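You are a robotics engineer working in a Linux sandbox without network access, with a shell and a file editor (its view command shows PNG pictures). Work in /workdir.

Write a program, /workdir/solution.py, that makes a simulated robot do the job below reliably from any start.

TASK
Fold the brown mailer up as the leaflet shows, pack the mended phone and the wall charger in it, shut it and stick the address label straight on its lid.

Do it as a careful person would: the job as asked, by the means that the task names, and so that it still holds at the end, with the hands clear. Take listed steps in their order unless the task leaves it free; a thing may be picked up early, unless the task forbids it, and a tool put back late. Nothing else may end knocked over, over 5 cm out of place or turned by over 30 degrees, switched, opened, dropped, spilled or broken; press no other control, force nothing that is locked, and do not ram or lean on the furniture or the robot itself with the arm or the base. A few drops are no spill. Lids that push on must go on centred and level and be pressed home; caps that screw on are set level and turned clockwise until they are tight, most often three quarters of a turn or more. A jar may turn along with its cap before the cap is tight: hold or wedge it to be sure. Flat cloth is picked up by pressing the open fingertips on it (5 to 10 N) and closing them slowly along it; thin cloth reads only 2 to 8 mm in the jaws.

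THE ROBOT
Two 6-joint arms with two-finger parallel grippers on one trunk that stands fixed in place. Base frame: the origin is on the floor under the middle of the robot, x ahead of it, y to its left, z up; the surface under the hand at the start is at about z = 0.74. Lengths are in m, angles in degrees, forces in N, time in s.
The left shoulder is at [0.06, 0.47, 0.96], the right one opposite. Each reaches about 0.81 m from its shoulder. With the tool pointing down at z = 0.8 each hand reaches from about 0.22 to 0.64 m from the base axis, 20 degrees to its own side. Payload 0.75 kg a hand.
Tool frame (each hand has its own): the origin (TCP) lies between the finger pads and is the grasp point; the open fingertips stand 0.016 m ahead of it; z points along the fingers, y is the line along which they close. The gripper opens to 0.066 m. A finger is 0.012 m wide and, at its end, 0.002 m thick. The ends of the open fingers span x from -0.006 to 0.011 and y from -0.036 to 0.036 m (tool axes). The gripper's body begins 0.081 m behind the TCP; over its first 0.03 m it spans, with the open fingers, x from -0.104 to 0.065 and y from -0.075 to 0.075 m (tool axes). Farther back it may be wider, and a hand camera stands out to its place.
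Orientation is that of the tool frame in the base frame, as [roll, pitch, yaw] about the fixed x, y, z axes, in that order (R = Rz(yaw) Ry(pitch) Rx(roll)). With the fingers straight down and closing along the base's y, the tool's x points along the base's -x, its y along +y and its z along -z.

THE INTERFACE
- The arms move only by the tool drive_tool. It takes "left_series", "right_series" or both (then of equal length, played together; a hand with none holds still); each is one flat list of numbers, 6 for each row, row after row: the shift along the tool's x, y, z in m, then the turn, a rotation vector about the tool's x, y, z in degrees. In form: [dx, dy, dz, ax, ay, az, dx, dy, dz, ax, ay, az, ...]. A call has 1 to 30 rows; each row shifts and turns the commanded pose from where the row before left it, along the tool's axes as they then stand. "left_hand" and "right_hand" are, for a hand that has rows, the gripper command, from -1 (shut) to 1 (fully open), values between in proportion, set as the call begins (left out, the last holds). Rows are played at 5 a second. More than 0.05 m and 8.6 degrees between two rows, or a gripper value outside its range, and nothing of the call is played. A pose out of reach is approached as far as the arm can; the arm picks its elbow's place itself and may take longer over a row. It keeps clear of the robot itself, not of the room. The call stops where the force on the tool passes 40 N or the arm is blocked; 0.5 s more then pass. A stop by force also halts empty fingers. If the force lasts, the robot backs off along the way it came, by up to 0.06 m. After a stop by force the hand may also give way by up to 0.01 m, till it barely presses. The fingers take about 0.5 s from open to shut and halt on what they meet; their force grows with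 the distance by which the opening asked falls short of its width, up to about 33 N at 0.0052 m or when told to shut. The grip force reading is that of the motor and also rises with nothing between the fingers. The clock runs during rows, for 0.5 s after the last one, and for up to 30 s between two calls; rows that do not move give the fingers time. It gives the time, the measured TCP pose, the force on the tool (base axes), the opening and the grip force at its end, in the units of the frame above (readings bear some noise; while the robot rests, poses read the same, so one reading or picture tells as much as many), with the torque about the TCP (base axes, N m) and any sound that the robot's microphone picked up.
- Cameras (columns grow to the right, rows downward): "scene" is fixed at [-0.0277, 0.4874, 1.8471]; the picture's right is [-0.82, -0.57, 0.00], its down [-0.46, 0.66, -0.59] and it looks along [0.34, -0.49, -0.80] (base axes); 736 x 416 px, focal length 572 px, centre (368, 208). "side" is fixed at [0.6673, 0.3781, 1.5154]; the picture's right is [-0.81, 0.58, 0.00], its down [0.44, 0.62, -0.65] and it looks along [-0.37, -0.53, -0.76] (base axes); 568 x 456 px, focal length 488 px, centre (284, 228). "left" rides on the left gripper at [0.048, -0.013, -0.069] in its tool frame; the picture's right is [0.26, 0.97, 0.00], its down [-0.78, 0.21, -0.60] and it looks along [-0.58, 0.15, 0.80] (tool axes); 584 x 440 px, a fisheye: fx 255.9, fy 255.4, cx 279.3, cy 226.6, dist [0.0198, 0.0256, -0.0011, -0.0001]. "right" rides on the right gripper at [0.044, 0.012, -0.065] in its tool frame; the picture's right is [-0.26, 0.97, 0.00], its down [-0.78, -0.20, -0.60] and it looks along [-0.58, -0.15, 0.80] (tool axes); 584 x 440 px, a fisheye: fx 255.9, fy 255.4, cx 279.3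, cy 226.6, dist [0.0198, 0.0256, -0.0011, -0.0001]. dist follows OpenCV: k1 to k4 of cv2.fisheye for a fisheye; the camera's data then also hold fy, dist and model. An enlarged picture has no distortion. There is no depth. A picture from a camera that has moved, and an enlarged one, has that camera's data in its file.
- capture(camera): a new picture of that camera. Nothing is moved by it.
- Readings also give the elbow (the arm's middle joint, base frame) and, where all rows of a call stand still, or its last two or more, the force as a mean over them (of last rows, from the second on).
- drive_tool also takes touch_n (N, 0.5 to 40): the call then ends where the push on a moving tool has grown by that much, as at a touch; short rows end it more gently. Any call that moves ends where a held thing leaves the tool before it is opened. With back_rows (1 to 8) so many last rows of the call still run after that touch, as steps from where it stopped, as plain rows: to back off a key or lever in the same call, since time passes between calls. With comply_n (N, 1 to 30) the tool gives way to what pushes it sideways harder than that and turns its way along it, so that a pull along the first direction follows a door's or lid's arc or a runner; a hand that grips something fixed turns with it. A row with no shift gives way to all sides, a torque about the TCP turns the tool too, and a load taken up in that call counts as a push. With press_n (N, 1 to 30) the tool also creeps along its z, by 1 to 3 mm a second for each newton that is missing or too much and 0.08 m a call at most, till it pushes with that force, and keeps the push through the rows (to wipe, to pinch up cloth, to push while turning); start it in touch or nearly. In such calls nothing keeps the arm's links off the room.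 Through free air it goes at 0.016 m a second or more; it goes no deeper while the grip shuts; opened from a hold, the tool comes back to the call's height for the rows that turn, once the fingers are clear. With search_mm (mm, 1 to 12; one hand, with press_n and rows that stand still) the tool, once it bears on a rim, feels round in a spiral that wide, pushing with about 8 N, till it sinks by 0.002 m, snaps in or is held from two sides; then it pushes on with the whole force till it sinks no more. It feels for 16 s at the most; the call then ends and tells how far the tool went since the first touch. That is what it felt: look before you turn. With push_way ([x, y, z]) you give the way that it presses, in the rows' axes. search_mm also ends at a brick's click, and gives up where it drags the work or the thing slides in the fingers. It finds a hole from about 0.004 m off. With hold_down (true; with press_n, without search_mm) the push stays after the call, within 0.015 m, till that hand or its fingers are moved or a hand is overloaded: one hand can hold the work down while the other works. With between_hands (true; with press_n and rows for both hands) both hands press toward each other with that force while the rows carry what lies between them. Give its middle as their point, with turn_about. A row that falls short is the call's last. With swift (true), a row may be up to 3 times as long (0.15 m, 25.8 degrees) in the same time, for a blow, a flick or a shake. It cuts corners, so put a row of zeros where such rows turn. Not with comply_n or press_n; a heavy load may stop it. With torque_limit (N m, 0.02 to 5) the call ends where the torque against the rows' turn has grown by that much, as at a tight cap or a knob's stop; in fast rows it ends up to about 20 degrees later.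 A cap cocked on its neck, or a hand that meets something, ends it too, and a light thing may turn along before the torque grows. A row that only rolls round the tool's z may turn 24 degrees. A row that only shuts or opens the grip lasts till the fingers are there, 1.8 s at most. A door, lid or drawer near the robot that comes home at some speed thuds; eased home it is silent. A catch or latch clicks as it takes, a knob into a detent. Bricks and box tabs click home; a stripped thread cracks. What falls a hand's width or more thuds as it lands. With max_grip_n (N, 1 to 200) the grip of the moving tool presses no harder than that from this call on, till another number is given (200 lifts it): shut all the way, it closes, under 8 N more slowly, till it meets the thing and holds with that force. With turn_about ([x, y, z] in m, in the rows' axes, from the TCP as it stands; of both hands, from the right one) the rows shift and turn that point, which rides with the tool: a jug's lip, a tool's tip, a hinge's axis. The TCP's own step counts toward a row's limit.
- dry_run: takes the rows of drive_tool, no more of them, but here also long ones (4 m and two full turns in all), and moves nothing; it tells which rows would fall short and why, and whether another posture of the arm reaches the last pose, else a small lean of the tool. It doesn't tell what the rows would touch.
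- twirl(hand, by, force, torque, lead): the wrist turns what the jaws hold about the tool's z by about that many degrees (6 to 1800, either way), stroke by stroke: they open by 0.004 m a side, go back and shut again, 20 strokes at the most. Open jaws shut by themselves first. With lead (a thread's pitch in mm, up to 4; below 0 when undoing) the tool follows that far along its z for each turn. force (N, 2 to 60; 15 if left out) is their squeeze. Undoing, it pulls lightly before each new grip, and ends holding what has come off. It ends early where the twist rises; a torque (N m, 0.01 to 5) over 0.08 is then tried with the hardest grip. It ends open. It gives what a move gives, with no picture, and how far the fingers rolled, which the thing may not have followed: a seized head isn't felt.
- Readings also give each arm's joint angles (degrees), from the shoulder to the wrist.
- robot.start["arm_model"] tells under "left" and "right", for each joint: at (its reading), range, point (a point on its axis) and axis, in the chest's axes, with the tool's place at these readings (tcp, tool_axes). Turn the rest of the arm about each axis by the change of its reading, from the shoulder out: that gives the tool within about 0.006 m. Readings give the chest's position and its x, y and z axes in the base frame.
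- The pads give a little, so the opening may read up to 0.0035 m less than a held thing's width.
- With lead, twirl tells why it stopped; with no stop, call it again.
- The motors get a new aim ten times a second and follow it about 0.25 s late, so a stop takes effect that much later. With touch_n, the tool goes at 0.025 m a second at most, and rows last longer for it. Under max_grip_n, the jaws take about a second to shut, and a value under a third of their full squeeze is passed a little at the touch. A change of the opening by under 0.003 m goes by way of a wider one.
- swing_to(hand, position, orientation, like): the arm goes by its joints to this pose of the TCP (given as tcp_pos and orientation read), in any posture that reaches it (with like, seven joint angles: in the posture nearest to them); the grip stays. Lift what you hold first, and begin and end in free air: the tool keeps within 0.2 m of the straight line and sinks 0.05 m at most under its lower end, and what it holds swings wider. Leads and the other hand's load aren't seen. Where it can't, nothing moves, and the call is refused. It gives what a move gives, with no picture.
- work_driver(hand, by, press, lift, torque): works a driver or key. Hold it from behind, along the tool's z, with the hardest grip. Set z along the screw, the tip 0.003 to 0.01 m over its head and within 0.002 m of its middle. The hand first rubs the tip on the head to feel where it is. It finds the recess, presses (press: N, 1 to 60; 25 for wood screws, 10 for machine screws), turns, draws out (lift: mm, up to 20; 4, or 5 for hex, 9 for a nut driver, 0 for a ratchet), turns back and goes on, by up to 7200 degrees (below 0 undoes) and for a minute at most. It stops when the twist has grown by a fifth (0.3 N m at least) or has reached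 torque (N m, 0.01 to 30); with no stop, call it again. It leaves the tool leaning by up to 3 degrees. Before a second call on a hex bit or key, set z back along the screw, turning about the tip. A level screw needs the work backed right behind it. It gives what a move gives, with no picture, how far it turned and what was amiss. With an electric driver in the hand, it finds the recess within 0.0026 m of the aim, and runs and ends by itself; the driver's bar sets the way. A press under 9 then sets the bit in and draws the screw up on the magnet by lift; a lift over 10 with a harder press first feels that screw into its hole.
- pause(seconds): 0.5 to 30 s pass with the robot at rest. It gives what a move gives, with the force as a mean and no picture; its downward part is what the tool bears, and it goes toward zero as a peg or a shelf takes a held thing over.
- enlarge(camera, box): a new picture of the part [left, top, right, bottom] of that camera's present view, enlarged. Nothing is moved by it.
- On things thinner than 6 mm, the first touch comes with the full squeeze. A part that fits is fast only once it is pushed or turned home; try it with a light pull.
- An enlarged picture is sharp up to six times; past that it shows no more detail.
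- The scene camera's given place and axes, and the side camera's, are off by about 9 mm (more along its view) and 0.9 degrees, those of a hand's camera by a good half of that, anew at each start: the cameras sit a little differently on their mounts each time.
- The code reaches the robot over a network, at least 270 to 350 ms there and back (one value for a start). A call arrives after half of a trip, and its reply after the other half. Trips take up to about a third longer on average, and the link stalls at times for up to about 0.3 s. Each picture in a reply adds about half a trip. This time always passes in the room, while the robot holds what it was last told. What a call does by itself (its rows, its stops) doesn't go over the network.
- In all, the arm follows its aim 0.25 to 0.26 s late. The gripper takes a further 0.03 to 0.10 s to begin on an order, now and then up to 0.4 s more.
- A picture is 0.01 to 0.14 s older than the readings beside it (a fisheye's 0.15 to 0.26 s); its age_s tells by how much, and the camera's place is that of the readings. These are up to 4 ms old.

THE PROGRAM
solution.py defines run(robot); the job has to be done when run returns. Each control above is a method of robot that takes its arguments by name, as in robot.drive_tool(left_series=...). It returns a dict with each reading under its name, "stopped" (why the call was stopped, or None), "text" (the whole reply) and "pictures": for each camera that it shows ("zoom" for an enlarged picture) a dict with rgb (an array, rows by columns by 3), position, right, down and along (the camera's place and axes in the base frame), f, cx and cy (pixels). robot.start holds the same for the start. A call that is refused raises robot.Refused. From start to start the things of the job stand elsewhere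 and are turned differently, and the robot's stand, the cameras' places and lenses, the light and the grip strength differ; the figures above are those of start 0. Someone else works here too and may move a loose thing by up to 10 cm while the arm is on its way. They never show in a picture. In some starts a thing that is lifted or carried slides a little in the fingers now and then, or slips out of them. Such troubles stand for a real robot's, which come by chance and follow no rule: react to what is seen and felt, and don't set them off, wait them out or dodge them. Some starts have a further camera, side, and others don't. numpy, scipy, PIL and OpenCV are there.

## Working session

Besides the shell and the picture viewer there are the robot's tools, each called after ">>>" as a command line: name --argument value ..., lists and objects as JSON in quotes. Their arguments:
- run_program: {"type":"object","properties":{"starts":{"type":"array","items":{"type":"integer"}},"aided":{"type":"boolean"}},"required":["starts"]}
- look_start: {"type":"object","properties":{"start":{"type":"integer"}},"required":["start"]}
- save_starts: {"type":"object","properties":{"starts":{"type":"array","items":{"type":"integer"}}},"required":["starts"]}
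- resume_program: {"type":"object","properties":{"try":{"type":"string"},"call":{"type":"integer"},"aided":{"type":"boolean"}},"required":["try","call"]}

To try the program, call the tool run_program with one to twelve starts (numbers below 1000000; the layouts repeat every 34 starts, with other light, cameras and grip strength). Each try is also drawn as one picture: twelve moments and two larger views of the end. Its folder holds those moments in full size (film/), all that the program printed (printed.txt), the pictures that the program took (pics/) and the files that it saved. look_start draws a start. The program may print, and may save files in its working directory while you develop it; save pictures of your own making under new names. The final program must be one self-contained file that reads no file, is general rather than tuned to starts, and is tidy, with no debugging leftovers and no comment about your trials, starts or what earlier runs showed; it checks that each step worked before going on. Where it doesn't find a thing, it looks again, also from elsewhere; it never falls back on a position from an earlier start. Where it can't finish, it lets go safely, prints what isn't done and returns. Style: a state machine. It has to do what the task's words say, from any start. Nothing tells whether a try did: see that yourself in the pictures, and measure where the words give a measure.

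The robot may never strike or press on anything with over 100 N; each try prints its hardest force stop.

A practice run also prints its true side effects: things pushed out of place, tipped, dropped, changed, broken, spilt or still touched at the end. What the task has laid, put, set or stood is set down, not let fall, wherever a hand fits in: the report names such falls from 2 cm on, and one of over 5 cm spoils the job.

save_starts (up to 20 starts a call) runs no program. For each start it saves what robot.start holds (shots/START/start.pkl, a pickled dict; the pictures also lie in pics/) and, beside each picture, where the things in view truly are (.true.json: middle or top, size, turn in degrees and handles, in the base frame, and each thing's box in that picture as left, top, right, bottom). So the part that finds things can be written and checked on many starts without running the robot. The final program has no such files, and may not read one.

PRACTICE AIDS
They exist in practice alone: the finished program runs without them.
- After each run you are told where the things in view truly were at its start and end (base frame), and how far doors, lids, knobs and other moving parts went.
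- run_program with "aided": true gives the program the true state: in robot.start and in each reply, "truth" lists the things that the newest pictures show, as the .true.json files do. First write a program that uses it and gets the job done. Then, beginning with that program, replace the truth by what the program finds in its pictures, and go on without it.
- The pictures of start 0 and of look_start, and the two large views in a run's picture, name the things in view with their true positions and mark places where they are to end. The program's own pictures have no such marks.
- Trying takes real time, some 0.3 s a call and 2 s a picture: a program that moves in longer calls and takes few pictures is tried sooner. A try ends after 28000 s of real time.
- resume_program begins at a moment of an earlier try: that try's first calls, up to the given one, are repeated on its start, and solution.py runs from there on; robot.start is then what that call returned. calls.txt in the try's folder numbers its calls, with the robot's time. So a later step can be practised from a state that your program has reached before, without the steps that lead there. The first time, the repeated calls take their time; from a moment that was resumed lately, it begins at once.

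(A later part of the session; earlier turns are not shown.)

```bash
cd /workdir; ls; wc -l src/* tools/*; cat src/base.py src/motion.py
```

```text
__pycache__
cal12.pkl
exp
mk.sh
pics
runs
shots
solution.py
src
src_ctx6
start0
tools
view
   124 src/base.py
   111 src/bench.py
     2 src/cal12.py
   124 src/card.py
    81 src/dev0.py
    81 src/dev1.py
    70 src/dev2.py
    79 src/dev3.py
    15 src/dev4.py
   147 src/eyes.py
   496 src/fold.py
     9 src/job.py
    22 src/kin0.py
   267 src/motion.py
    43 src/prim0.py
    43 src/shape.py
    99 src/sight.py
   148 src/vis0.py
    23 tools/cal.py
     5 tools/calls.py
    31 tools/env.py
    28 tools/fitcal.py
    28 tools/lay.py
    20 tools/mont.py
     1 tools/o.sh
    28 tools/ortho.py
    26 tools/plan.py
    12 tools/sysid.py
    18 tools/sysid2.py
    13 tools/sysid3.py
  2194 total
from collections import namedtuple

import cv2
import numpy as np
from scipy import ndimage
from scipy.optimize import least_squares
from scipy.spatial.transform import Rotation

SIDES = ('left', 'right')
OTHER = {'left': 'right', 'right': 'left'}
SIGN = {'left': -1, 'right': 1}
TABLE = 0.74
UP = np.array([0., 0., 1.])


class Trouble(Exception):
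    """A step did not work out."""


class Slipped(Trouble):
    """What a hand held has left it."""


# ---------------------------------------------------------------- geometry

def unit(v):
    v = np.asarray(v, float)
    return v / np.linalg.norm(v)


def pose(p=(0, 0, 0), R=np.eye(3)):
    T = np.eye(4)
    T[:3, :3], T[:3, 3] = R, p
    return T


def inv(T):
    return pose(-T[:3, :3].T @ T[:3, 3], T[:3, :3].T)


def on_table(x, y, yaw, z=0.):
    return pose([x, y, TABLE + z], rot([0, 0, np.radians(yaw)]))


def where(T):
    """x, y and yaw of a pose on the table."""
    return np.array([T[0, 3], T[1, 3], np.degrees(np.arctan2(T[1, 0], T[0, 0]))])


def apply(T, X):
    return np.asarray(X, float) @ T[:3, :3].T + T[:3, 3]


def skew(a):
    return np.array([[0, -a[2], a[1]], [a[2], 0, -a[0]], [-a[1], a[0], 0]])


def rot(v):
    angle = np.linalg.norm(v)
    if angle < 1e-12:
        return np.eye(3)
    K = skew(np.asarray(v) / angle)
    return np.eye(3) + np.sin(angle) * K + (1 - np.cos(angle)) * K @ K


def rotv(R):
    w = np.array([R[2, 1] - R[1, 2], R[0, 2] - R[2, 0], R[1, 0] - R[0, 1]]) / 2
    sin, cos = np.linalg.norm(w), (np.trace(R) - 1) / 2
    if cos < -0.9:
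        return Rotation.from_matrix(R).as_rotvec()
    return w if sin < 1e-9 else w * np.arctan2(sin, cos) / sin


def nudge(x):
    """The pose for a small shift and turn."""
    return pose(x[:3], rot(x[3:]))


def deviation(A, B):
    D = inv(A) @ B
    return np.r_[D[:3, 3], rotv(D[:3, :3])]


def axes(z, y):
    """The rotation with this z axis whose y axis is nearest to y."""
    z = unit(z)
    y = unit(np.asarray(y, float) - z * np.dot(y, z))
    return np.column_stack([np.cross(y, z), y, z])


def squared_up(M):
    u, _, v = np.linalg.svd(M)
    return u @ v


def between(A, B, f):
    turn = rotv(A[:3, :3].T @ B[:3, :3])
    return pose(A[:3, 3] + f * (B[:3, 3] - A[:3, 3]), A[:3, :3] @ rot(f * turn))


def apart(A, B):
    """Distance in metres and angle in degrees between two poses."""
    return np.linalg.norm(A[:3, 3] - B[:3, 3]), np.degrees(np.linalg.norm(rotv(A[:3, :3].T @ B[:3, :3])))


def raised(T, mm):
    return pose([0, 0, mm / 1000]) @ T


def backed(T, mm):
    return T @ pose([0, 0, -mm / 1000])


def grid(*lines):
    return np.stack(np.meshgrid(*lines, indexing='ij'), -1).reshape(-1, len(lines))


def sind(a):
    return np.sin(np.radians(a))


def cosd(a):
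    return np.cos(np.radians(a))


# ---------------------------------------------------------------- arms

JOINTS = [0, 1, 3, 4, 5, 6]                             # the third reading is no real joint
TIP = pose([0.003, 0, 0.016])                           # between the fingertips, from the TCP
OPEN = 0.066
GIVE = 1 / np.array([48., 265., 227., 11., 40., 10.])   # radians per N m of outer load
SAG = np.radians([0, .2, .19, 1.2, .5, 2])              # radians per N m of the arm's weight
LAG = np.radians([.27, .1, .15, .14, .17, .3])          # by friction
LOAD_LAG = np.radians([0, .115, .125, 0, 0, 0])         # by friction, per N m


class Chain:
    """Kinematics of one arm, from its joints to the point between its fingertips."""

    def __init__(self, model, chest):
        self.q0 = np.radians(model['at'])[JOINTS]
        self.limits = np.radians(model['range'])[JOINTS]
        self.points = np.array(model['point'])[JOINTS] + chest
        self.axes = np.array([unit(model['axis'][j]) for j in JOINTS])
        self.end = pose(np.array(model['tcp']) + chest, squared_up(np.array(model['tool_axes']).T)) @ TIP
        self.K = np.array([skew(a) for a in self.axes])
        self.K2 = self.K @ self.K

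    def forward(self, q):
        """Pose, Jacobian and the places of the joints."""
        d = (q - self.q0)[:, None, None]
        turns = np.eye(3) + np.sin(d) * self.K + (1 - np.cos(d)) * self.K2
        R, t, A, P = np.eye(3), np.zeros(3), np.zeros((6, 3)), np.zeros((6, 3))
        for i in range(6):
            A[i], P[i] = R @ self.axes[i], R @ self.points[i] + t
            R = R @ turns[i]
            t = P[i] - R @ self.points[i]
        T = pose(t, R) @ self.end
        return T, np.vstack([np.cross(A, T[:3, 3] - P).T, A.T]), P

    def inverse(self, T, q):
        """Joints near q for a pose, and by how much they miss it."""
        for _ in range(40):
            F, J, _ = self.forward(q)
            e = np.r_[T[:3, 3] - F[:3, 3], rotv(T[:3, :3] @ F[:3, :3].T)]
            if np.abs(e).max() < 2e-5:
                break
            d = np.linalg.solve(J.T @ J + 1e-5 * np.eye(6), J.T @ e)
            q = np.clip(q + d / max(1, np.abs(d).max() / 0.3), *self.limits.T)
        return q, np.linalg.norm(e[:3]) + 0.1 * np.linalg.norm(e[3:])

    def postures(self, T):
        """Joints for many poses at once, with the elbow up and the wrist bent the usual way; NaN out of reach."""
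        shoulder, elbow, wrist = self.points[[1, 2, 4]]
        upper, fore = np.linalg.norm(elbow - shoulder), np.linalg.norm(wrist - elbow)
        reach = np.vstack([wrist, (T @ inv(self.end) @ [*wrist, 1])[:, :3]]) - shoulder
        r = np.linalg.norm(reach, axis=1)
        opposite = lambda a, b, c: np.arccos(np.clip((a * a + b * b - c * c) / (2 * a * b), -1, 1))
        swing = np.arctan2(reach[:, 1], reach[:, 0]) * self.axes[0, 2]
        d = np.column_stack([swing, -np.arcsin(reach[:, 2] / r) - opposite(upper, r, fore), -opposite(upper, fore, r)])
        d = d[1:] - d[0]
        arm = Rotation.from_rotvec(d[:, :1] * self.axes[0]) * Rotation.from_rotvec((d[:, 1:2] + d[:, 2:]) * self.axes[1])
        frame = axes(np.cross(self.axes[3], self.axes[4]), self.axes[4])
        straight = rot(-self.q0[4] * self.axes[4])
        hand = frame.T @ arm.inv().as_matrix() @ T[:, :3, :3] @ (straight @ self.end[:3, :3]).T @ frame
        roll, spin = np.arctan2(hand[:, 1, 0], -hand[:, 2, 0]), np.arctan2(hand[:, 0, 1], hand[:, 0, 2])
        spin = spin * np.sign(straight @ self.axes[5] @ self.axes[3])
        q = self.q0 + np.column_stack([d, roll, np.arccos(np.clip(hand[:, 0, 0], -1, 1)) - self.q0[4], spin])
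        q = (q + np.pi) % (2 * np.pi) - np.pi
        return np.where(r[1:, None] < upper + fore, q, np.nan)

    def weight(self, q):
        """Rough torque of the arm's own weight on each joint."""
        T, J, P = self.forward(q)
        masses = ((0.8, (P[1] + P[2]) / 2, 1), (0.7, (P[2] + P[4]) / 2, 2), (0.6, apply(T, [-0.02, 0, -0.125]), 5))
        return sum(np.einsum('ij,ij->i', J[3:].T, np.cross(p - P, -9.81 * m * UP)) * (np.arange(6) <= last)
                   for m, p, last in masses)


class Arm:
    """One arm: where it truly is, and what to command so that its soft, sticky joints get somewhere."""

    def __init__(self, side, start):
        self.side = side
        self.chain = Chain(start['arm_model'][side], np.array(start['chest position']))
        self.offset, self.base = np.zeros(6), np.eye(4)
        self.way, self.trim, self.force = np.zeros(6), np.zeros(6), np.zeros(3)
        self.command, self.grip = None, OPEN
        self.read(start)
        self.aim = self.q

    def read(self, reply):
        R = Rotation.from_euler('xyz', reply[self.side + '_orientation'], degrees=True).as_matrix()
        self.measured = pose(reply[self.side + '_tcp_pos'], R)
        T = self.measured @ TIP
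        q = np.radians(reply[self.side + '_joint angles'])[JOINTS]
        F, J, _ = self.chain.forward(q)
        weight = np.repeat([10., 1.], 3)
        e, J = np.r_[T[:3, 3] - F[:3, 3], rotv(R @ F[:3, :3].T)] * weight, J * weight[:, None]
        self.q = q + np.linalg.solve(J.T @ J + np.eye(6), J.T @ e)
        self.gap = reply[self.side + '_finger_gap']
        self.squeeze = reply[self.side + '_finger_force']

    def true(self, q):
        return self.base @ self.chain.forward(q + self.offset)[0]

    @property
    def T(self):
        return self.true(self.q)

    @property
    def goal(self):
        return self.true(self.aim)

    def balls(self):
        """Balls that cover the arm and its hand: centres and radii."""
        _, shoulder, elbow, _, wrist, _ = self.chain.forward(self.q + self.offset)[2]
        links = np.vstack([np.linspace(a, b, 12) for a, b in ((shoulder - 0.1 * UP, shoulder), (shoulder, elbow), (elbow, wrist))])
        hand = hand_points(self.T, self.gap)
        radii = np.repeat([0.085, 0.058, 0.042, 0.01, 0.015], [12, 12, 12, 2 * len(FINGER_POINTS), len(PALM_POINTS)])
        return np.column_stack([np.vstack([links, hand]), radii])

    def solve(self, T, near=None):
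        q, miss = self.chain.inverse(inv(self.base) @ T, (self.aim if near is None else near) + self.offset)
        q = q - self.offset
        inside = np.all(np.abs(q - self.chain.limits.mean(1)) < np.ptp(self.chain.limits, axis=1) / 2 - 0.05)
        return q if miss < 5e-4 and inside else None

    def posture(self, T):
        """Joints for a pose, with the wrist bent the usual way; None if there are none."""
        q = self.chain.postures((inv(self.base) @ T)[None])[0] - self.offset
        return self.solve(T, q) if q[4] > 0.12 else None

    def ease(self, T):
        """For many poses, how many degrees the joints stay from their limits and from a straight wrist."""
        q = self.chain.postures(inv(self.base) @ T) - self.offset
        low, high = self.chain.limits.T
        return np.nan_to_num(np.degrees(np.minimum(q - low, high - q).min(1).clip(max=q[:, 4] - 0.1)), nan=-90)

    def along(self, path):
        aims = [self.aim]
        for T in path:
            aims.append(self.solve(T, aims[-1]))
            if aims[-1] is None:
                raise Trouble(f'the {self.side} hand cannot reach {np.round(T[:3, 3], 3)}')
        return aims[1:]

    def drive(self, q, force):
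        """Joint command under which the arm comes to rest at q while it pushes with a force."""
        weight, load = self.chain.weight(q), -self.chain.forward(q)[1][:3].T @ force
        return q - SAG * weight - GIVE * load + self.way * (LAG + LOAD_LAG * np.abs(weight)) + self.trim


class Hands:
    """Moves both arms through true poses of their fingertips."""

    def __init__(self, robot):
        self.robot = robot
        self.arm = {side: Arm(side, robot.start) for side in SIDES}

    def take(self, reply):
        if 'left_tcp_pos' in reply:
            for arm in self.arm.values():
                arm.read(reply)
        return reply

    def swing(self, side, q):
        """Go by the joints; this also makes the robot's commanded pose known."""
        arm = self.arm[side]
        arm.way, arm.trim, arm.force = np.zeros(6), np.zeros(6), np.zeros(3)
        command = arm.drive(q, arm.force)
        T = arm.chain.forward(command)[0] @ inv(TIP)
        self.take(self.robot.swing_to(
            hand=side, position=T[:3, 3].tolist(), like=np.insert(np.degrees(command), 2, 0).tolist(),
            orientation=Rotation.from_matrix(T[:3, :3]).as_euler('xyz', degrees=True).tolist()))
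        arm.command, arm.aim = T, q

    def go(self, step=0.03, turn=7., grip=None, force=None, **options):
        """Lead the named hands together through their poses; step and turn are the most per row."""
        ways = {s: options.pop(s) for s in SIDES if s in options}
        ways = {s: w if isinstance(w, list) else [w] for s, w in ways.items()}
        for side in list(grip or ()) + list(force or ()):
            ways.setdefault(side, [self.arm[side].goal])
        legs = max(len(w) for w in ways.values())
        ways = {s: [self.arm[s].goal] + w + w[-1:] * (legs - len(w)) for s, w in ways.items()}
        paths = {s: [] for s in ways}
        for i in range(legs):
            n = max(np.divide(apart(w[i], w[i + 1]), (step, turn)).max() for w in ways.values())
            n = max(1, int(np.ceil(n - 1e-6)))
            for s, w in ways.items():
                paths[s] += [between(w[i], w[i + 1], (k + 1) / n) for k in range(n)]
        return self.lead({s: self.arm[s].along(path) for s, path in paths.items()}, grip, force, **options)

    def lead(self, aims, grip=None, force=None, free=False, wait=0, sliding=False, **options):
        """Lead the hands through joint angles; a new force to push with comes on by degrees."""
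        commands = {s: [] for s in aims}
        for s, path in aims.items():
            arm = self.arm[s]
            push = np.array((force or {}).get(s, arm.force), float)
            before = arm.q if free else arm.aim
            arm.trim = arm.trim * (not free)
            for k, q in enumerate(path):
                arm.way = np.clip(arm.way + (q - before) / np.radians(0.06), -1, 1)
                driven, before = arm.drive(q, arm.force + (push - arm.force) * (k + 1) / len(path)), q
                commands[s].append(arm.chain.forward(driven)[0] @ inv(TIP))
            arm.aim, arm.force = path[-1], push
        for s, gap in (grip or {}).items():
            self.arm[s].grip = gap
            options[s + '_hand'] = float(np.clip(2 * gap / OPEN - 1, -1, 1))
            options.setdefault('max_grip_n', 200)
        for _ in range(4):
            try:
                return self.play(commands, wait, options)
            except Slipped:
                if not sliding:
                    raise
                commands = {s: c[-1:] for s, c in commands.items()}
                for s in aims:
                    self.arm[s].aim = aims[s][-1]

    def play(self, commands, wait, options):
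        rows = {s: [] for s in commands}
        for targets in zip(*commands.values()):
            starts = [self.arm[s].command for s in commands]
            n = int(max(np.divide(apart(A, B), (0.0495, 8.5)).max() for A, B in zip(starts, targets))) + 1
            for s, A, B in zip(commands, starts, targets):
                for k in range(n):
                    D = inv(between(A, B, k / n)) @ between(A, B, (k + 1) / n)
                    rows[s] += D[:3, 3].tolist() + np.degrees(rotv(D[:3, :3])).tolist()
                self.arm[s].command = B
        rows = {s: r + [0.] * 6 * wait for s, r in rows.items()}
        for i in range(0, max(map(len, rows.values())), 180):
            self.drive({s: r[i:i + 180] for s, r in rows.items()}, options)

    def drive(self, rows, options):
        reply = self.take(self.robot.drive_tool(**{s + '_series': r for s, r in rows.items()}, **options))
        why = reply['stopped'] or next((f'{k}: {v}' for k, v in reply.items() if 'out of reach' in k), None)
        if why:
            for side in rows:
                self.swing(side, self.arm[side].q)
            raise (Slipped if 'left the tool' in why else Trouble)(why)

    def close(self, side, gap, most=200, wait=2):
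        """Set a hand's opening while it stands still."""
        self.arm[side].grip = gap
        try:
            self.drive({side: [0.] * 6 * wait}, {side + '_hand': 2 * gap / OPEN - 1, 'max_grip_n': most})
        except Slipped:
            pass
        return self.arm[side].gap

    def error(self, side):
        return self.arm[side].goal[:3, 3] - self.arm[side].T[:3, 3]

    def settle(self, *sides, within=0.001, tries=3):
        """Correct what is left between the hands and their goals."""
        for _ in range(tries):
            off = [s for s in sides if np.linalg.norm(self.error(s)) > within]
            if not off:
                break
            for s in off:
                arm = self.arm[s]
                if np.linalg.norm(self.error(s)) > 0.015:
                    raise Trouble(f'something is in the way of the {s} hand')
                miss = arm.aim - arm.q
                miss = miss * (np.abs(miss) > np.radians(0.03))
                same = miss * arm.way > 0
                arm.trim = arm.trim + np.where(same, 0.9, 0.3) * miss
                arm.way = np.where(miss == 0, arm.way / 2, np.clip(arm.way * same + miss / np.radians(0.12), -1, 1))
            self.go(**{s: self.arm[s].goal for s in off})
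```

```bash
cd /workdir; cat src/shape.py src/card.py src/eyes.py
```

```text
# ---------------------------------------------------------------- the gripper's shape

def block(x, y, back):
    return [(-1, 0, 0, -x[0]), (1, 0, 0, x[1]), (0, -1, 0, -y[0]), (0, 1, 0, y[1]), (0, 0, 1, -back[0]), (0, 0, -1, back[1])]


def solid(planes):
    planes = np.array(planes, float)
    return planes / np.linalg.norm(planes[:, :3], axis=1)[:, None] * [1, 1, 1, 0.001]


FINGER = solid(block((-23, 30), (0, 27), (0, 87)) + [(0, 1, .47, 2), (1, 0, .35, 5), (-1, 0, .35, 5)])
PALM_BLOCKS = [((-23, 30), (-77, 77), (87, 110)), ((-116, -68), (-24, 24), (107, 150)), ((33, 60), (-35, 35), (82, 110)),
               ((-70, 36), (-36, 36), (110, 240))]
PALM = [solid(block(*b)) for b in PALM_BLOCKS]


def lattice(*spans, step):
    """Points on the faces of a block."""
    X = grid(*[np.linspace(a, b, int(np.ceil((b - a) / step)) + 1) for a, b in spans])
    return X[((X == X.min(0)) | (X == X.max(0))).any(1)]


STAND_FRONT, STAND_TOP = 0.18, 0.862     # the robot keeps its hands ahead of the one or above the other
STAND_BALLS = grid([0.11, 0.145], np.arange(-0.6, 0.6, 0.025), [0.828], [0.03])
PALM_POINTS = np.vstack([lattice(*b, step=20) for b in PALM_BLOCKS]) * [.001, .001, -.001]
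FINGER_POINTS = np.array([(x * min(5 + .35 * d, 26), y * min(2 + .47 * d, 27), -d)
                          for d in (4, 16, 28, 40, 52, 64, 76) for x in (-1, 1) for y in (0, 1)]) / 1000


def hand_points(T, gap):
    finger = FINGER_POINTS + [0, gap / 2, 0]
    return apply(T, np.vstack([finger, finger * [1, -1, 1], PALM_POINTS]))


def hand_distance(T, gap, X, fingers=True):
    """Roughly how far each point is from a gripper at pose T."""
    L = apply(inv(T), X)
    parts = [(L, part) for part in PALM]
    if fingers:
        parts.append((np.column_stack([L[:, 0], np.abs(L[:, 1]) - gap / 2, L[:, 2]]), FINGER))
    return np.min([(Y @ part[:, :3].T - part[:, 3]).max(1) for Y, part in parts], axis=0)

# ---------------------------------------------------------------- the mailer
# Its frame lies under the middle of its floor: u to the right, v to the back, z up.

CARD = 0.0026
Panel = namedtuple('Panel', 'parent pivot axis outline')


def panel(parent, pivot, axis, outline):
    outline = np.array(outline) / 1000
    if cv2.contourArea(np.float32(outline), True) < 0:
        outline = outline[::-1]
    return Panel(parent, np.array([*np.divide(pivot, 1000), CARD / 2]), np.array([*axis, 0.]), outline)


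def cut_blank():
    """The panels as they lie flat (mm), each with the crease that joins it to its parent."""
    whole = lambda half: half + [(-u, v) for u, v in half[::-1]]
    panels = {
        'floor': panel(None, (0, 0), (1, 0), whole([(88.3, -51.5), (88.3, 51.5)])),
        'front': panel('floor', (0, -51.5), (-1, 0), whole(
            [(0.01, -100.3), (5.1, -101.7), (8.8, -105.4), (10.2, -110.4), (85, -110.4), (85, -51.5)])),
        'back': panel('floor', (0, 51.5), (1, 0), whole([(85, 51.5), (85, 110.6)])),
        'lid': panel('back', (0, 110.6), (1, 0), whole([(77, 110.6), (77, 210.2)])),
        'tuck': panel('lid', (0, 210.2), (1, 0), whole(
            [(72.1, 210.2), (72.1, 240.7), (70.5, 249), (65.7, 256.3), (58.5, 261), (50, 262.7)]))}
    ear = [(85, 107.8), (107.7, 106.7), (131.5, 92.7), (131.5, 59.2), (127.3, 55), (85, 54.5)]
    flaps = (
        ('outer', 'floor', 88.3, [(88.3, -51.5), (93, -52.8), (147.3, -52.8), (147.3, 52.8), (93, 52.8), (88.3, 51.5)]),
        ('top', '{} outer', 147.3, [(147.3, -48.6), (154.1, -48.6), (154.1, 48.6), (147.3, 48.6)]),
        ('inner', '{} top', 154.1, [(154.1, -48.6), (209.6, -45.5), (209.6, -9.1), (212.6, -7), (212.6, 7), (209.6, 9.1),
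                                    (209.6, 45.5), (154.1, 48.6)]),
        ('front ear', 'front', 85, [(u, -v) for u, v in ear]),
        ('back ear', 'back', 85, ear),
        ('wing', 'lid', 77, [(77, 203.3), (126.3, 186.2), (126.3, 155), (115, 136.7), (101.5, 122.7), (91.5, 117), (77, 113.7)]))
    for side, sign in SIGN.items():
        for name, parent, crease, outline in flaps:
            panels[f'{side} {name}'] = panel(parent.format(side), (sign * crease, 0), (0, -sign), [(sign * u, v) for u, v in outline])
    return panels


PANELS = cut_blank()
NAMES = list(PANELS)
CREASES = NAMES[1:]
SLOTS = [np.array([(s * 78.8, -10.9), (s * 78.8, 10.9), (s * 83.4, 10.9), (s * 83.4, -10.9)][::s]) / 1000 for s in (-1, 1)]


def carries(crease, name):
    return name is not None and (name == crease or carries(crease, PANELS[name].parent))


def panel_poses(folds):
    """Where each panel is, in the mailer's frame, when the creases are folded by these angles."""
    poses = {'floor': np.eye(4)}
    for name in CREASES:
        p = PANELS[name]
        R = rot(p.axis * np.radians(folds.get(name, 0.)))
        poses[name] = poses[p.parent] @ pose(p.pivot - R @ p.pivot, R)
    return poses


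def along_outline(outline, step):
    """Points along a polygon, and the outward direction at each."""
    points, outward = [], []
    for a, b in zip(outline, np.roll(outline, -1, 0)):
        n = int(round(np.linalg.norm(b - a) / step))
        points += [a + (b - a) * (k + 0.5) / n for k in range(n)]
        outward += [unit(b - a)[::-1] * [1, -1]] * n
    return np.array(points), np.array(outward)


def rim_samples():
    """Points round all panels: the panel, the place, the outward direction and the crease (0 at a cut edge)."""
    rows = []
    for k, (name, own) in enumerate(PANELS.items()):
        joins = [c for c in CREASES if name in (c, PANELS[c].parent)]
        for outline in [own.outline] + SLOTS * (name == 'floor'):
            for xy, out in zip(*along_outline(outline, 0.005)):
                on = [c for c in joins if abs((xy - PANELS[c].pivot[:2]) @ PANELS[c].axis[1::-1]) < 1e-4]
                rows.append([k, *xy, 0, *out, 0, NAMES.index(on[0]) if on else 0])
    rows = np.array(rows)
    return rows[:, 0].astype(int), rows[:, 1:4], rows[:, 4:7], rows[:, 7].astype(int)


RIM_PANEL, RIM, RIM_OUT, RIM_CREASE = rim_samples()
CARRIES = np.array([[carries(c, name) for c in CREASES] for name in NAMES])


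def inside(outline, xy):
    a, b, x, y = outline.T, np.roll(outline, -1, 0).T, xy[:, :1], xy[:, 1:2]
    return (((a[1] > y) != (b[1] > y)) & (x < a[0] + (y - a[1]) * (b[0] - a[0]) / (b[1] - a[1] + 1e-12))).sum(1) % 2 == 1


def panel_fill(name):
    outline = PANELS[name].outline
    xy = grid(*[np.arange(a + 0.006, b, 0.012) for a, b in zip(outline.min(0), outline.max(0))])
    xy = np.vstack([xy[inside(outline, xy)], RIM[RIM_PANEL == NAMES.index(name), :2][::2]])
    return np.column_stack([xy, np.full(len(xy), CARD / 2)])


FILL = {name: panel_fill(name) for name in NAMES}


def card_points(box, folds):
    return np.vstack([apply(box @ T, FILL[name]) for name, T in panel_poses(folds).items()])


def edges_in_view(folds, eye):
    """The edges that an eye sees: points, outward directions, directions along them and their panels."""
    frames = np.array(list(panel_poses(folds).values()))
    eyes = np.einsum('kji,kj->ki', frames[:, :3, :3], eye - frames[:, :3, 3])
    faces = CARD * (eyes[:, 2] > CARD / 2)
    R = frames[RIM_PANEL, :3, :3]
    X = np.einsum('nij,nj->ni', R, RIM + faces[RIM_PANEL, None] * UP) + frames[RIM_PANEL, :3, 3]
    far = np.linalg.norm(eye - X, axis=1)
    bent = np.array([True] + [abs(folds.get(c, 0)) > 25 for c in CREASES])
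    seen = (np.abs(eyes[RIM_PANEL, 2]) > 0.12 * far) & bent[RIM_CREASE]
    for k, name in enumerate(NAMES):
        L = apply(inv(frames[k]), X)
        t = (faces[k] - L[:, 2]) / (eyes[k, 2] - L[:, 2] + 1e-12)
        behind = np.flatnonzero(seen & (RIM_PANEL != k) & (t * far > 0.001) & (t < 1))
        seen[behind[inside(PANELS[name].outline, L[behind] + t[behind, None] * (eyes[k] - L[behind]))]] = False
    out = np.einsum('nij,nj->ni', R[seen], RIM_OUT[seen])
    return X[seen], out, np.cross(out, R[seen, :, 2]), RIM_PANEL[seen]

# ---------------------------------------------------------------- pictures

def camera_pose(data):
    return pose(data['position'], squared_up(np.column_stack([data['right'], data['down'], data['along']])))


class Picture:
    """A picture, the pose of its camera, and where in it card, bare table and the robot are."""

    def __init__(self, data, T, balls):
        self.T, self.balls = T, balls
        self.f, self.centre = np.array([data['f'], data.get('fy', data['f'])]), np.array([data['cx'], data['cy']]) - 0.5
        self.dist = np.array(data['dist']) if data.get('model') == 'fisheye' else None
        self.rgb = cv2.GaussianBlur(data['rgb'].astype(np.float32), (0, 0), 0.8)
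        red, blue = self.rgb[..., 0], self.rgb[..., 2]
        self.warmth = (red - blue) / (red + blue + 20)
        self.kind = np.float32((self.warmth > 0.13) & (red > 40)) - ((self.warmth < -0.2) & (blue > 55))
        self.mask_robot()

    def mask_robot(self):
        self.clear = np.ones(self.rgb.shape[:2], np.float32)
        C = apply(inv(self.T), self.balls[:, :3])
        far = np.linalg.norm(C, axis=1)
        shown = (C[:, 2] > 0.3 * far) & (far > 2.5 * self.balls[:, 3])
        size = self.balls[:, 3] * self.f[0] / (far if self.dist is not None else np.maximum(C[:, 2], 0.01))
        for px, r in zip(self.pixels(self.balls[shown, :3]), size[shown]):
            cv2.circle(self.clear, (int(px[0]), int(px[1])), int(r) + 1, 0, -1)
        if self.dist is not None:
            rows, columns = np.indices(self.clear.shape)
            self.clear[np.hypot(columns - self.centre[0], rows - self.centre[1]) > 1.06 * self.f[0]] = 0

    def pixels(self, X):
        C = (X - self.T[:3, 3]) @ self.T[:3, :3]
        if self.dist is None:
            return C[..., :2] / np.maximum(C[..., 2:], 1e-3) * self.f + self.centre
        r = np.linalg.norm(C[..., :2], axis=-1, keepdims=True) + 1e-9
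        angle = np.minimum(np.arctan2(r, C[..., 2:]), 1.6)
        return C[..., :2] / r * angle * np.polyval([*self.dist[::-1], 1], angle ** 2) * self.f + self.centre

    def read(self, image, px):
        """An image's values at these pixels; zero outside it."""
        flat = np.float32(px).reshape(-1, 2)
        padded = np.vstack([flat, np.zeros((1000 - len(flat) % 1000, 2), np.float32)]).reshape(-1, 1000, 2)
        values = cv2.remap(image, padded, None, cv2.INTER_LINEAR)
        return values.reshape(-1, *image.shape[2:])[:len(flat)].reshape(px.shape[:-1] + image.shape[2:])

    def at(self, image, X):
        px = self.pixels(X)
        return (self.read(image, px).T * self.read(self.clear, px).T).T


MAP_X, MAP_Y = np.arange(0.06, 0.9, 0.004), np.arange(-0.64, 0.64, 0.004)


def from_above(pictures, images, height):
    """The images of all pictures as a map of the plane at this height, and how many show each place."""
    X = grid(MAP_X, MAP_Y, [TABLE + height])
    total = sum(p.at(image, X) for p, image in zip(pictures, images))
    count = sum(p.at(p.clear, X) for p in pictures)
    return (np.float32(v).reshape(len(MAP_X), len(MAP_Y)) for v in (total / np.maximum(count, 1), count))


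def best_match(layers, yaws):
    """Where on the maps their templates (points with weights) fit best: the score and the pose."""
    best = (-np.inf, None)
    for yaw in yaws:
        score = 0
        for chart, points, weights in layers:
            cells = np.round(points[:, :2] @ rot([0, 0, np.radians(yaw)])[:2, :2].T / 0.004).astype(int)
            half = np.abs(cells).max()
            kernel = np.zeros((2 * half + 1,) * 2, np.float32)
            np.add.at(kernel, tuple((cells + half).T), weights)
            score = score + cv2.filter2D(chart, -1, kernel, borderType=cv2.BORDER_CONSTANT)
        i, j = np.unravel_index(score.argmax(), score.shape)
        if score[i, j] > best[0]:
            best = (score[i, j], on_table(MAP_X[i], MAP_Y[j], yaw))
    return best


def find_blank(pictures):
    """Roughly where the flat blank lies: card within its outline, table round it."""
    chart, _ = from_above(pictures, [p.kind for p in pictures], CARD)
    card = card_points(np.eye(4), {})
    ring = (RIM + 0.016 * RIM_OUT)[RIM_CREASE == 0]
    ring = ring[~np.any([inside(p.outline, ring) for p in PANELS.values()], axis=0)]
    layers = [(chart, card, 0.5 / len(card)), (chart, ring, -0.5 / len(ring))]
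    yaw = where(best_match(layers, range(-180, 180, 6))[1])[2]
    return best_match(layers, yaw + np.arange(-4, 5))


def match_edges(picture, box, folds, reach):
    """For the mailer's edges in view: the points, their normals in the picture, where the picture has them, and their panels."""
    X, out, along, panels = edges_in_view(folds, apply(inv(box), picture.T[:3, 3]))
    px, outward, ahead = (picture.pixels(apply(box, X + 1e-4 * d)) for d in (0, out, along))
    normal = (ahead - px)[:, ::-1] * [1, -1]
    normal *= (np.sign(np.sum(normal * (outward - px), 1)) / (np.linalg.norm(normal, axis=1) + 1e-12))[:, None]
    steps = np.arange(-reach - 5, reach + 6)
    line = px[:, None] + steps[:, None] * normal[:, None]
    red, warmth, clear = (picture.read(image, line) for image in (picture.rgb[..., 0], picture.warmth, picture.clear))
    drop = (red[:, 4:-6] - red[:, 6:-4]) / (red[:, 3:-7] + 25)
    card = np.clip(np.minimum(warmth[:, 2:-8], warmth[:, :-10]) / 0.08 - 1, 0, 1) * (red[:, 2:-8] > 45)
    score = np.minimum(drop * card, 0.2) * (drop * card > 0.05) * (np.minimum(clear[:, :-10], clear[:, 10:]) > 0.99)
    score *= (drop >= np.roll(drop, 1, 1)) & (drop >= np.roll(drop, -1, 1))
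    score[:, [0, -1]] = 0
    found = np.flatnonzero(score.any(1))
    k = (score[found] * np.exp(-0.5 * (steps[5:-5] / reach) ** 2)).argmax(1)
    a, b, c = (drop[found, k + i] for i in (-1, 0, 1))
    shift = k - reach + 0.5 * (a - c) / np.minimum(a - 2 * b + c, -1e-6)
    return apply(box, X[found]), normal[found], px[found] + shift[:, None] * normal[found], panels[found]


def edge_errors(picture, X, normal, target):
    """How many pixels each point is from its edge, and how that changes as the point moves."""
    px = picture.pixels(X)
    slope = np.column_stack([np.sum((picture.pixels(X + 1e-5 * e) - px) * normal, 1) / 1e-5 for e in np.eye(3)])
    return np.sum((px - target) * normal, 1), slope


def turn_to_blank(picture, box):
    """Turn a picture's camera, coarsely, to where the blank's outline has card inside and table outside."""
    X, out, _, _ = edges_in_view({}, apply(inv(box), picture.T[:3, 3]))
    width = 0.03 * np.linalg.norm(apply(box, X) - picture.T[:3, 3], axis=1)[:, None]
    sides = apply(box, np.array([X - width * out, X + width * out])[:, ::4])
    kind, start = cv2.GaussianBlur(picture.kind * picture.clear, (0, 0), 3), picture.T

    def score(turn):
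        picture.T = start @ pose(R=rot(turn))
        inner, outer = picture.read(kind, picture.pixels(sides))
        return np.minimum(inner, -outer).clip(0).sum()
    span = np.arange(-9, 9.1, 1.5)
    score(max(np.radians(grid(span, span, [-5, 0, 5])), key=score))


def fit_to_blank(picture, box, reaches):
    """Move a picture's camera till the blank's edges fit. Gives the fit's weight matrix and how many points fit."""
    start, prior = picture.T, np.diag(np.repeat([0.02, 0.1], 3) ** -2.)
    for reach in reaches:
        X, normal, target, _ = match_edges(picture, box, {}, reach)
        for k in range(5):
            error, slope = edge_errors(picture, X, normal, target)
            slope = slope @ picture.T[:3, :3]
            J = -np.hstack([slope, np.cross(apply(inv(picture.T), X), slope)])
            weight = (1 + (error / max(0.5, reach / (3 + 1.5 * k))) ** 2) ** -2 / max(1, reach / 4) ** 2
            H = J.T @ (J * weight[:, None]) + prior
            picture.T = picture.T @ nudge(-np.linalg.solve(H, J.T @ (weight * error) + prior @ deviation(start, picture.T)))
    return H, np.sum(np.abs(error) < 1)
```

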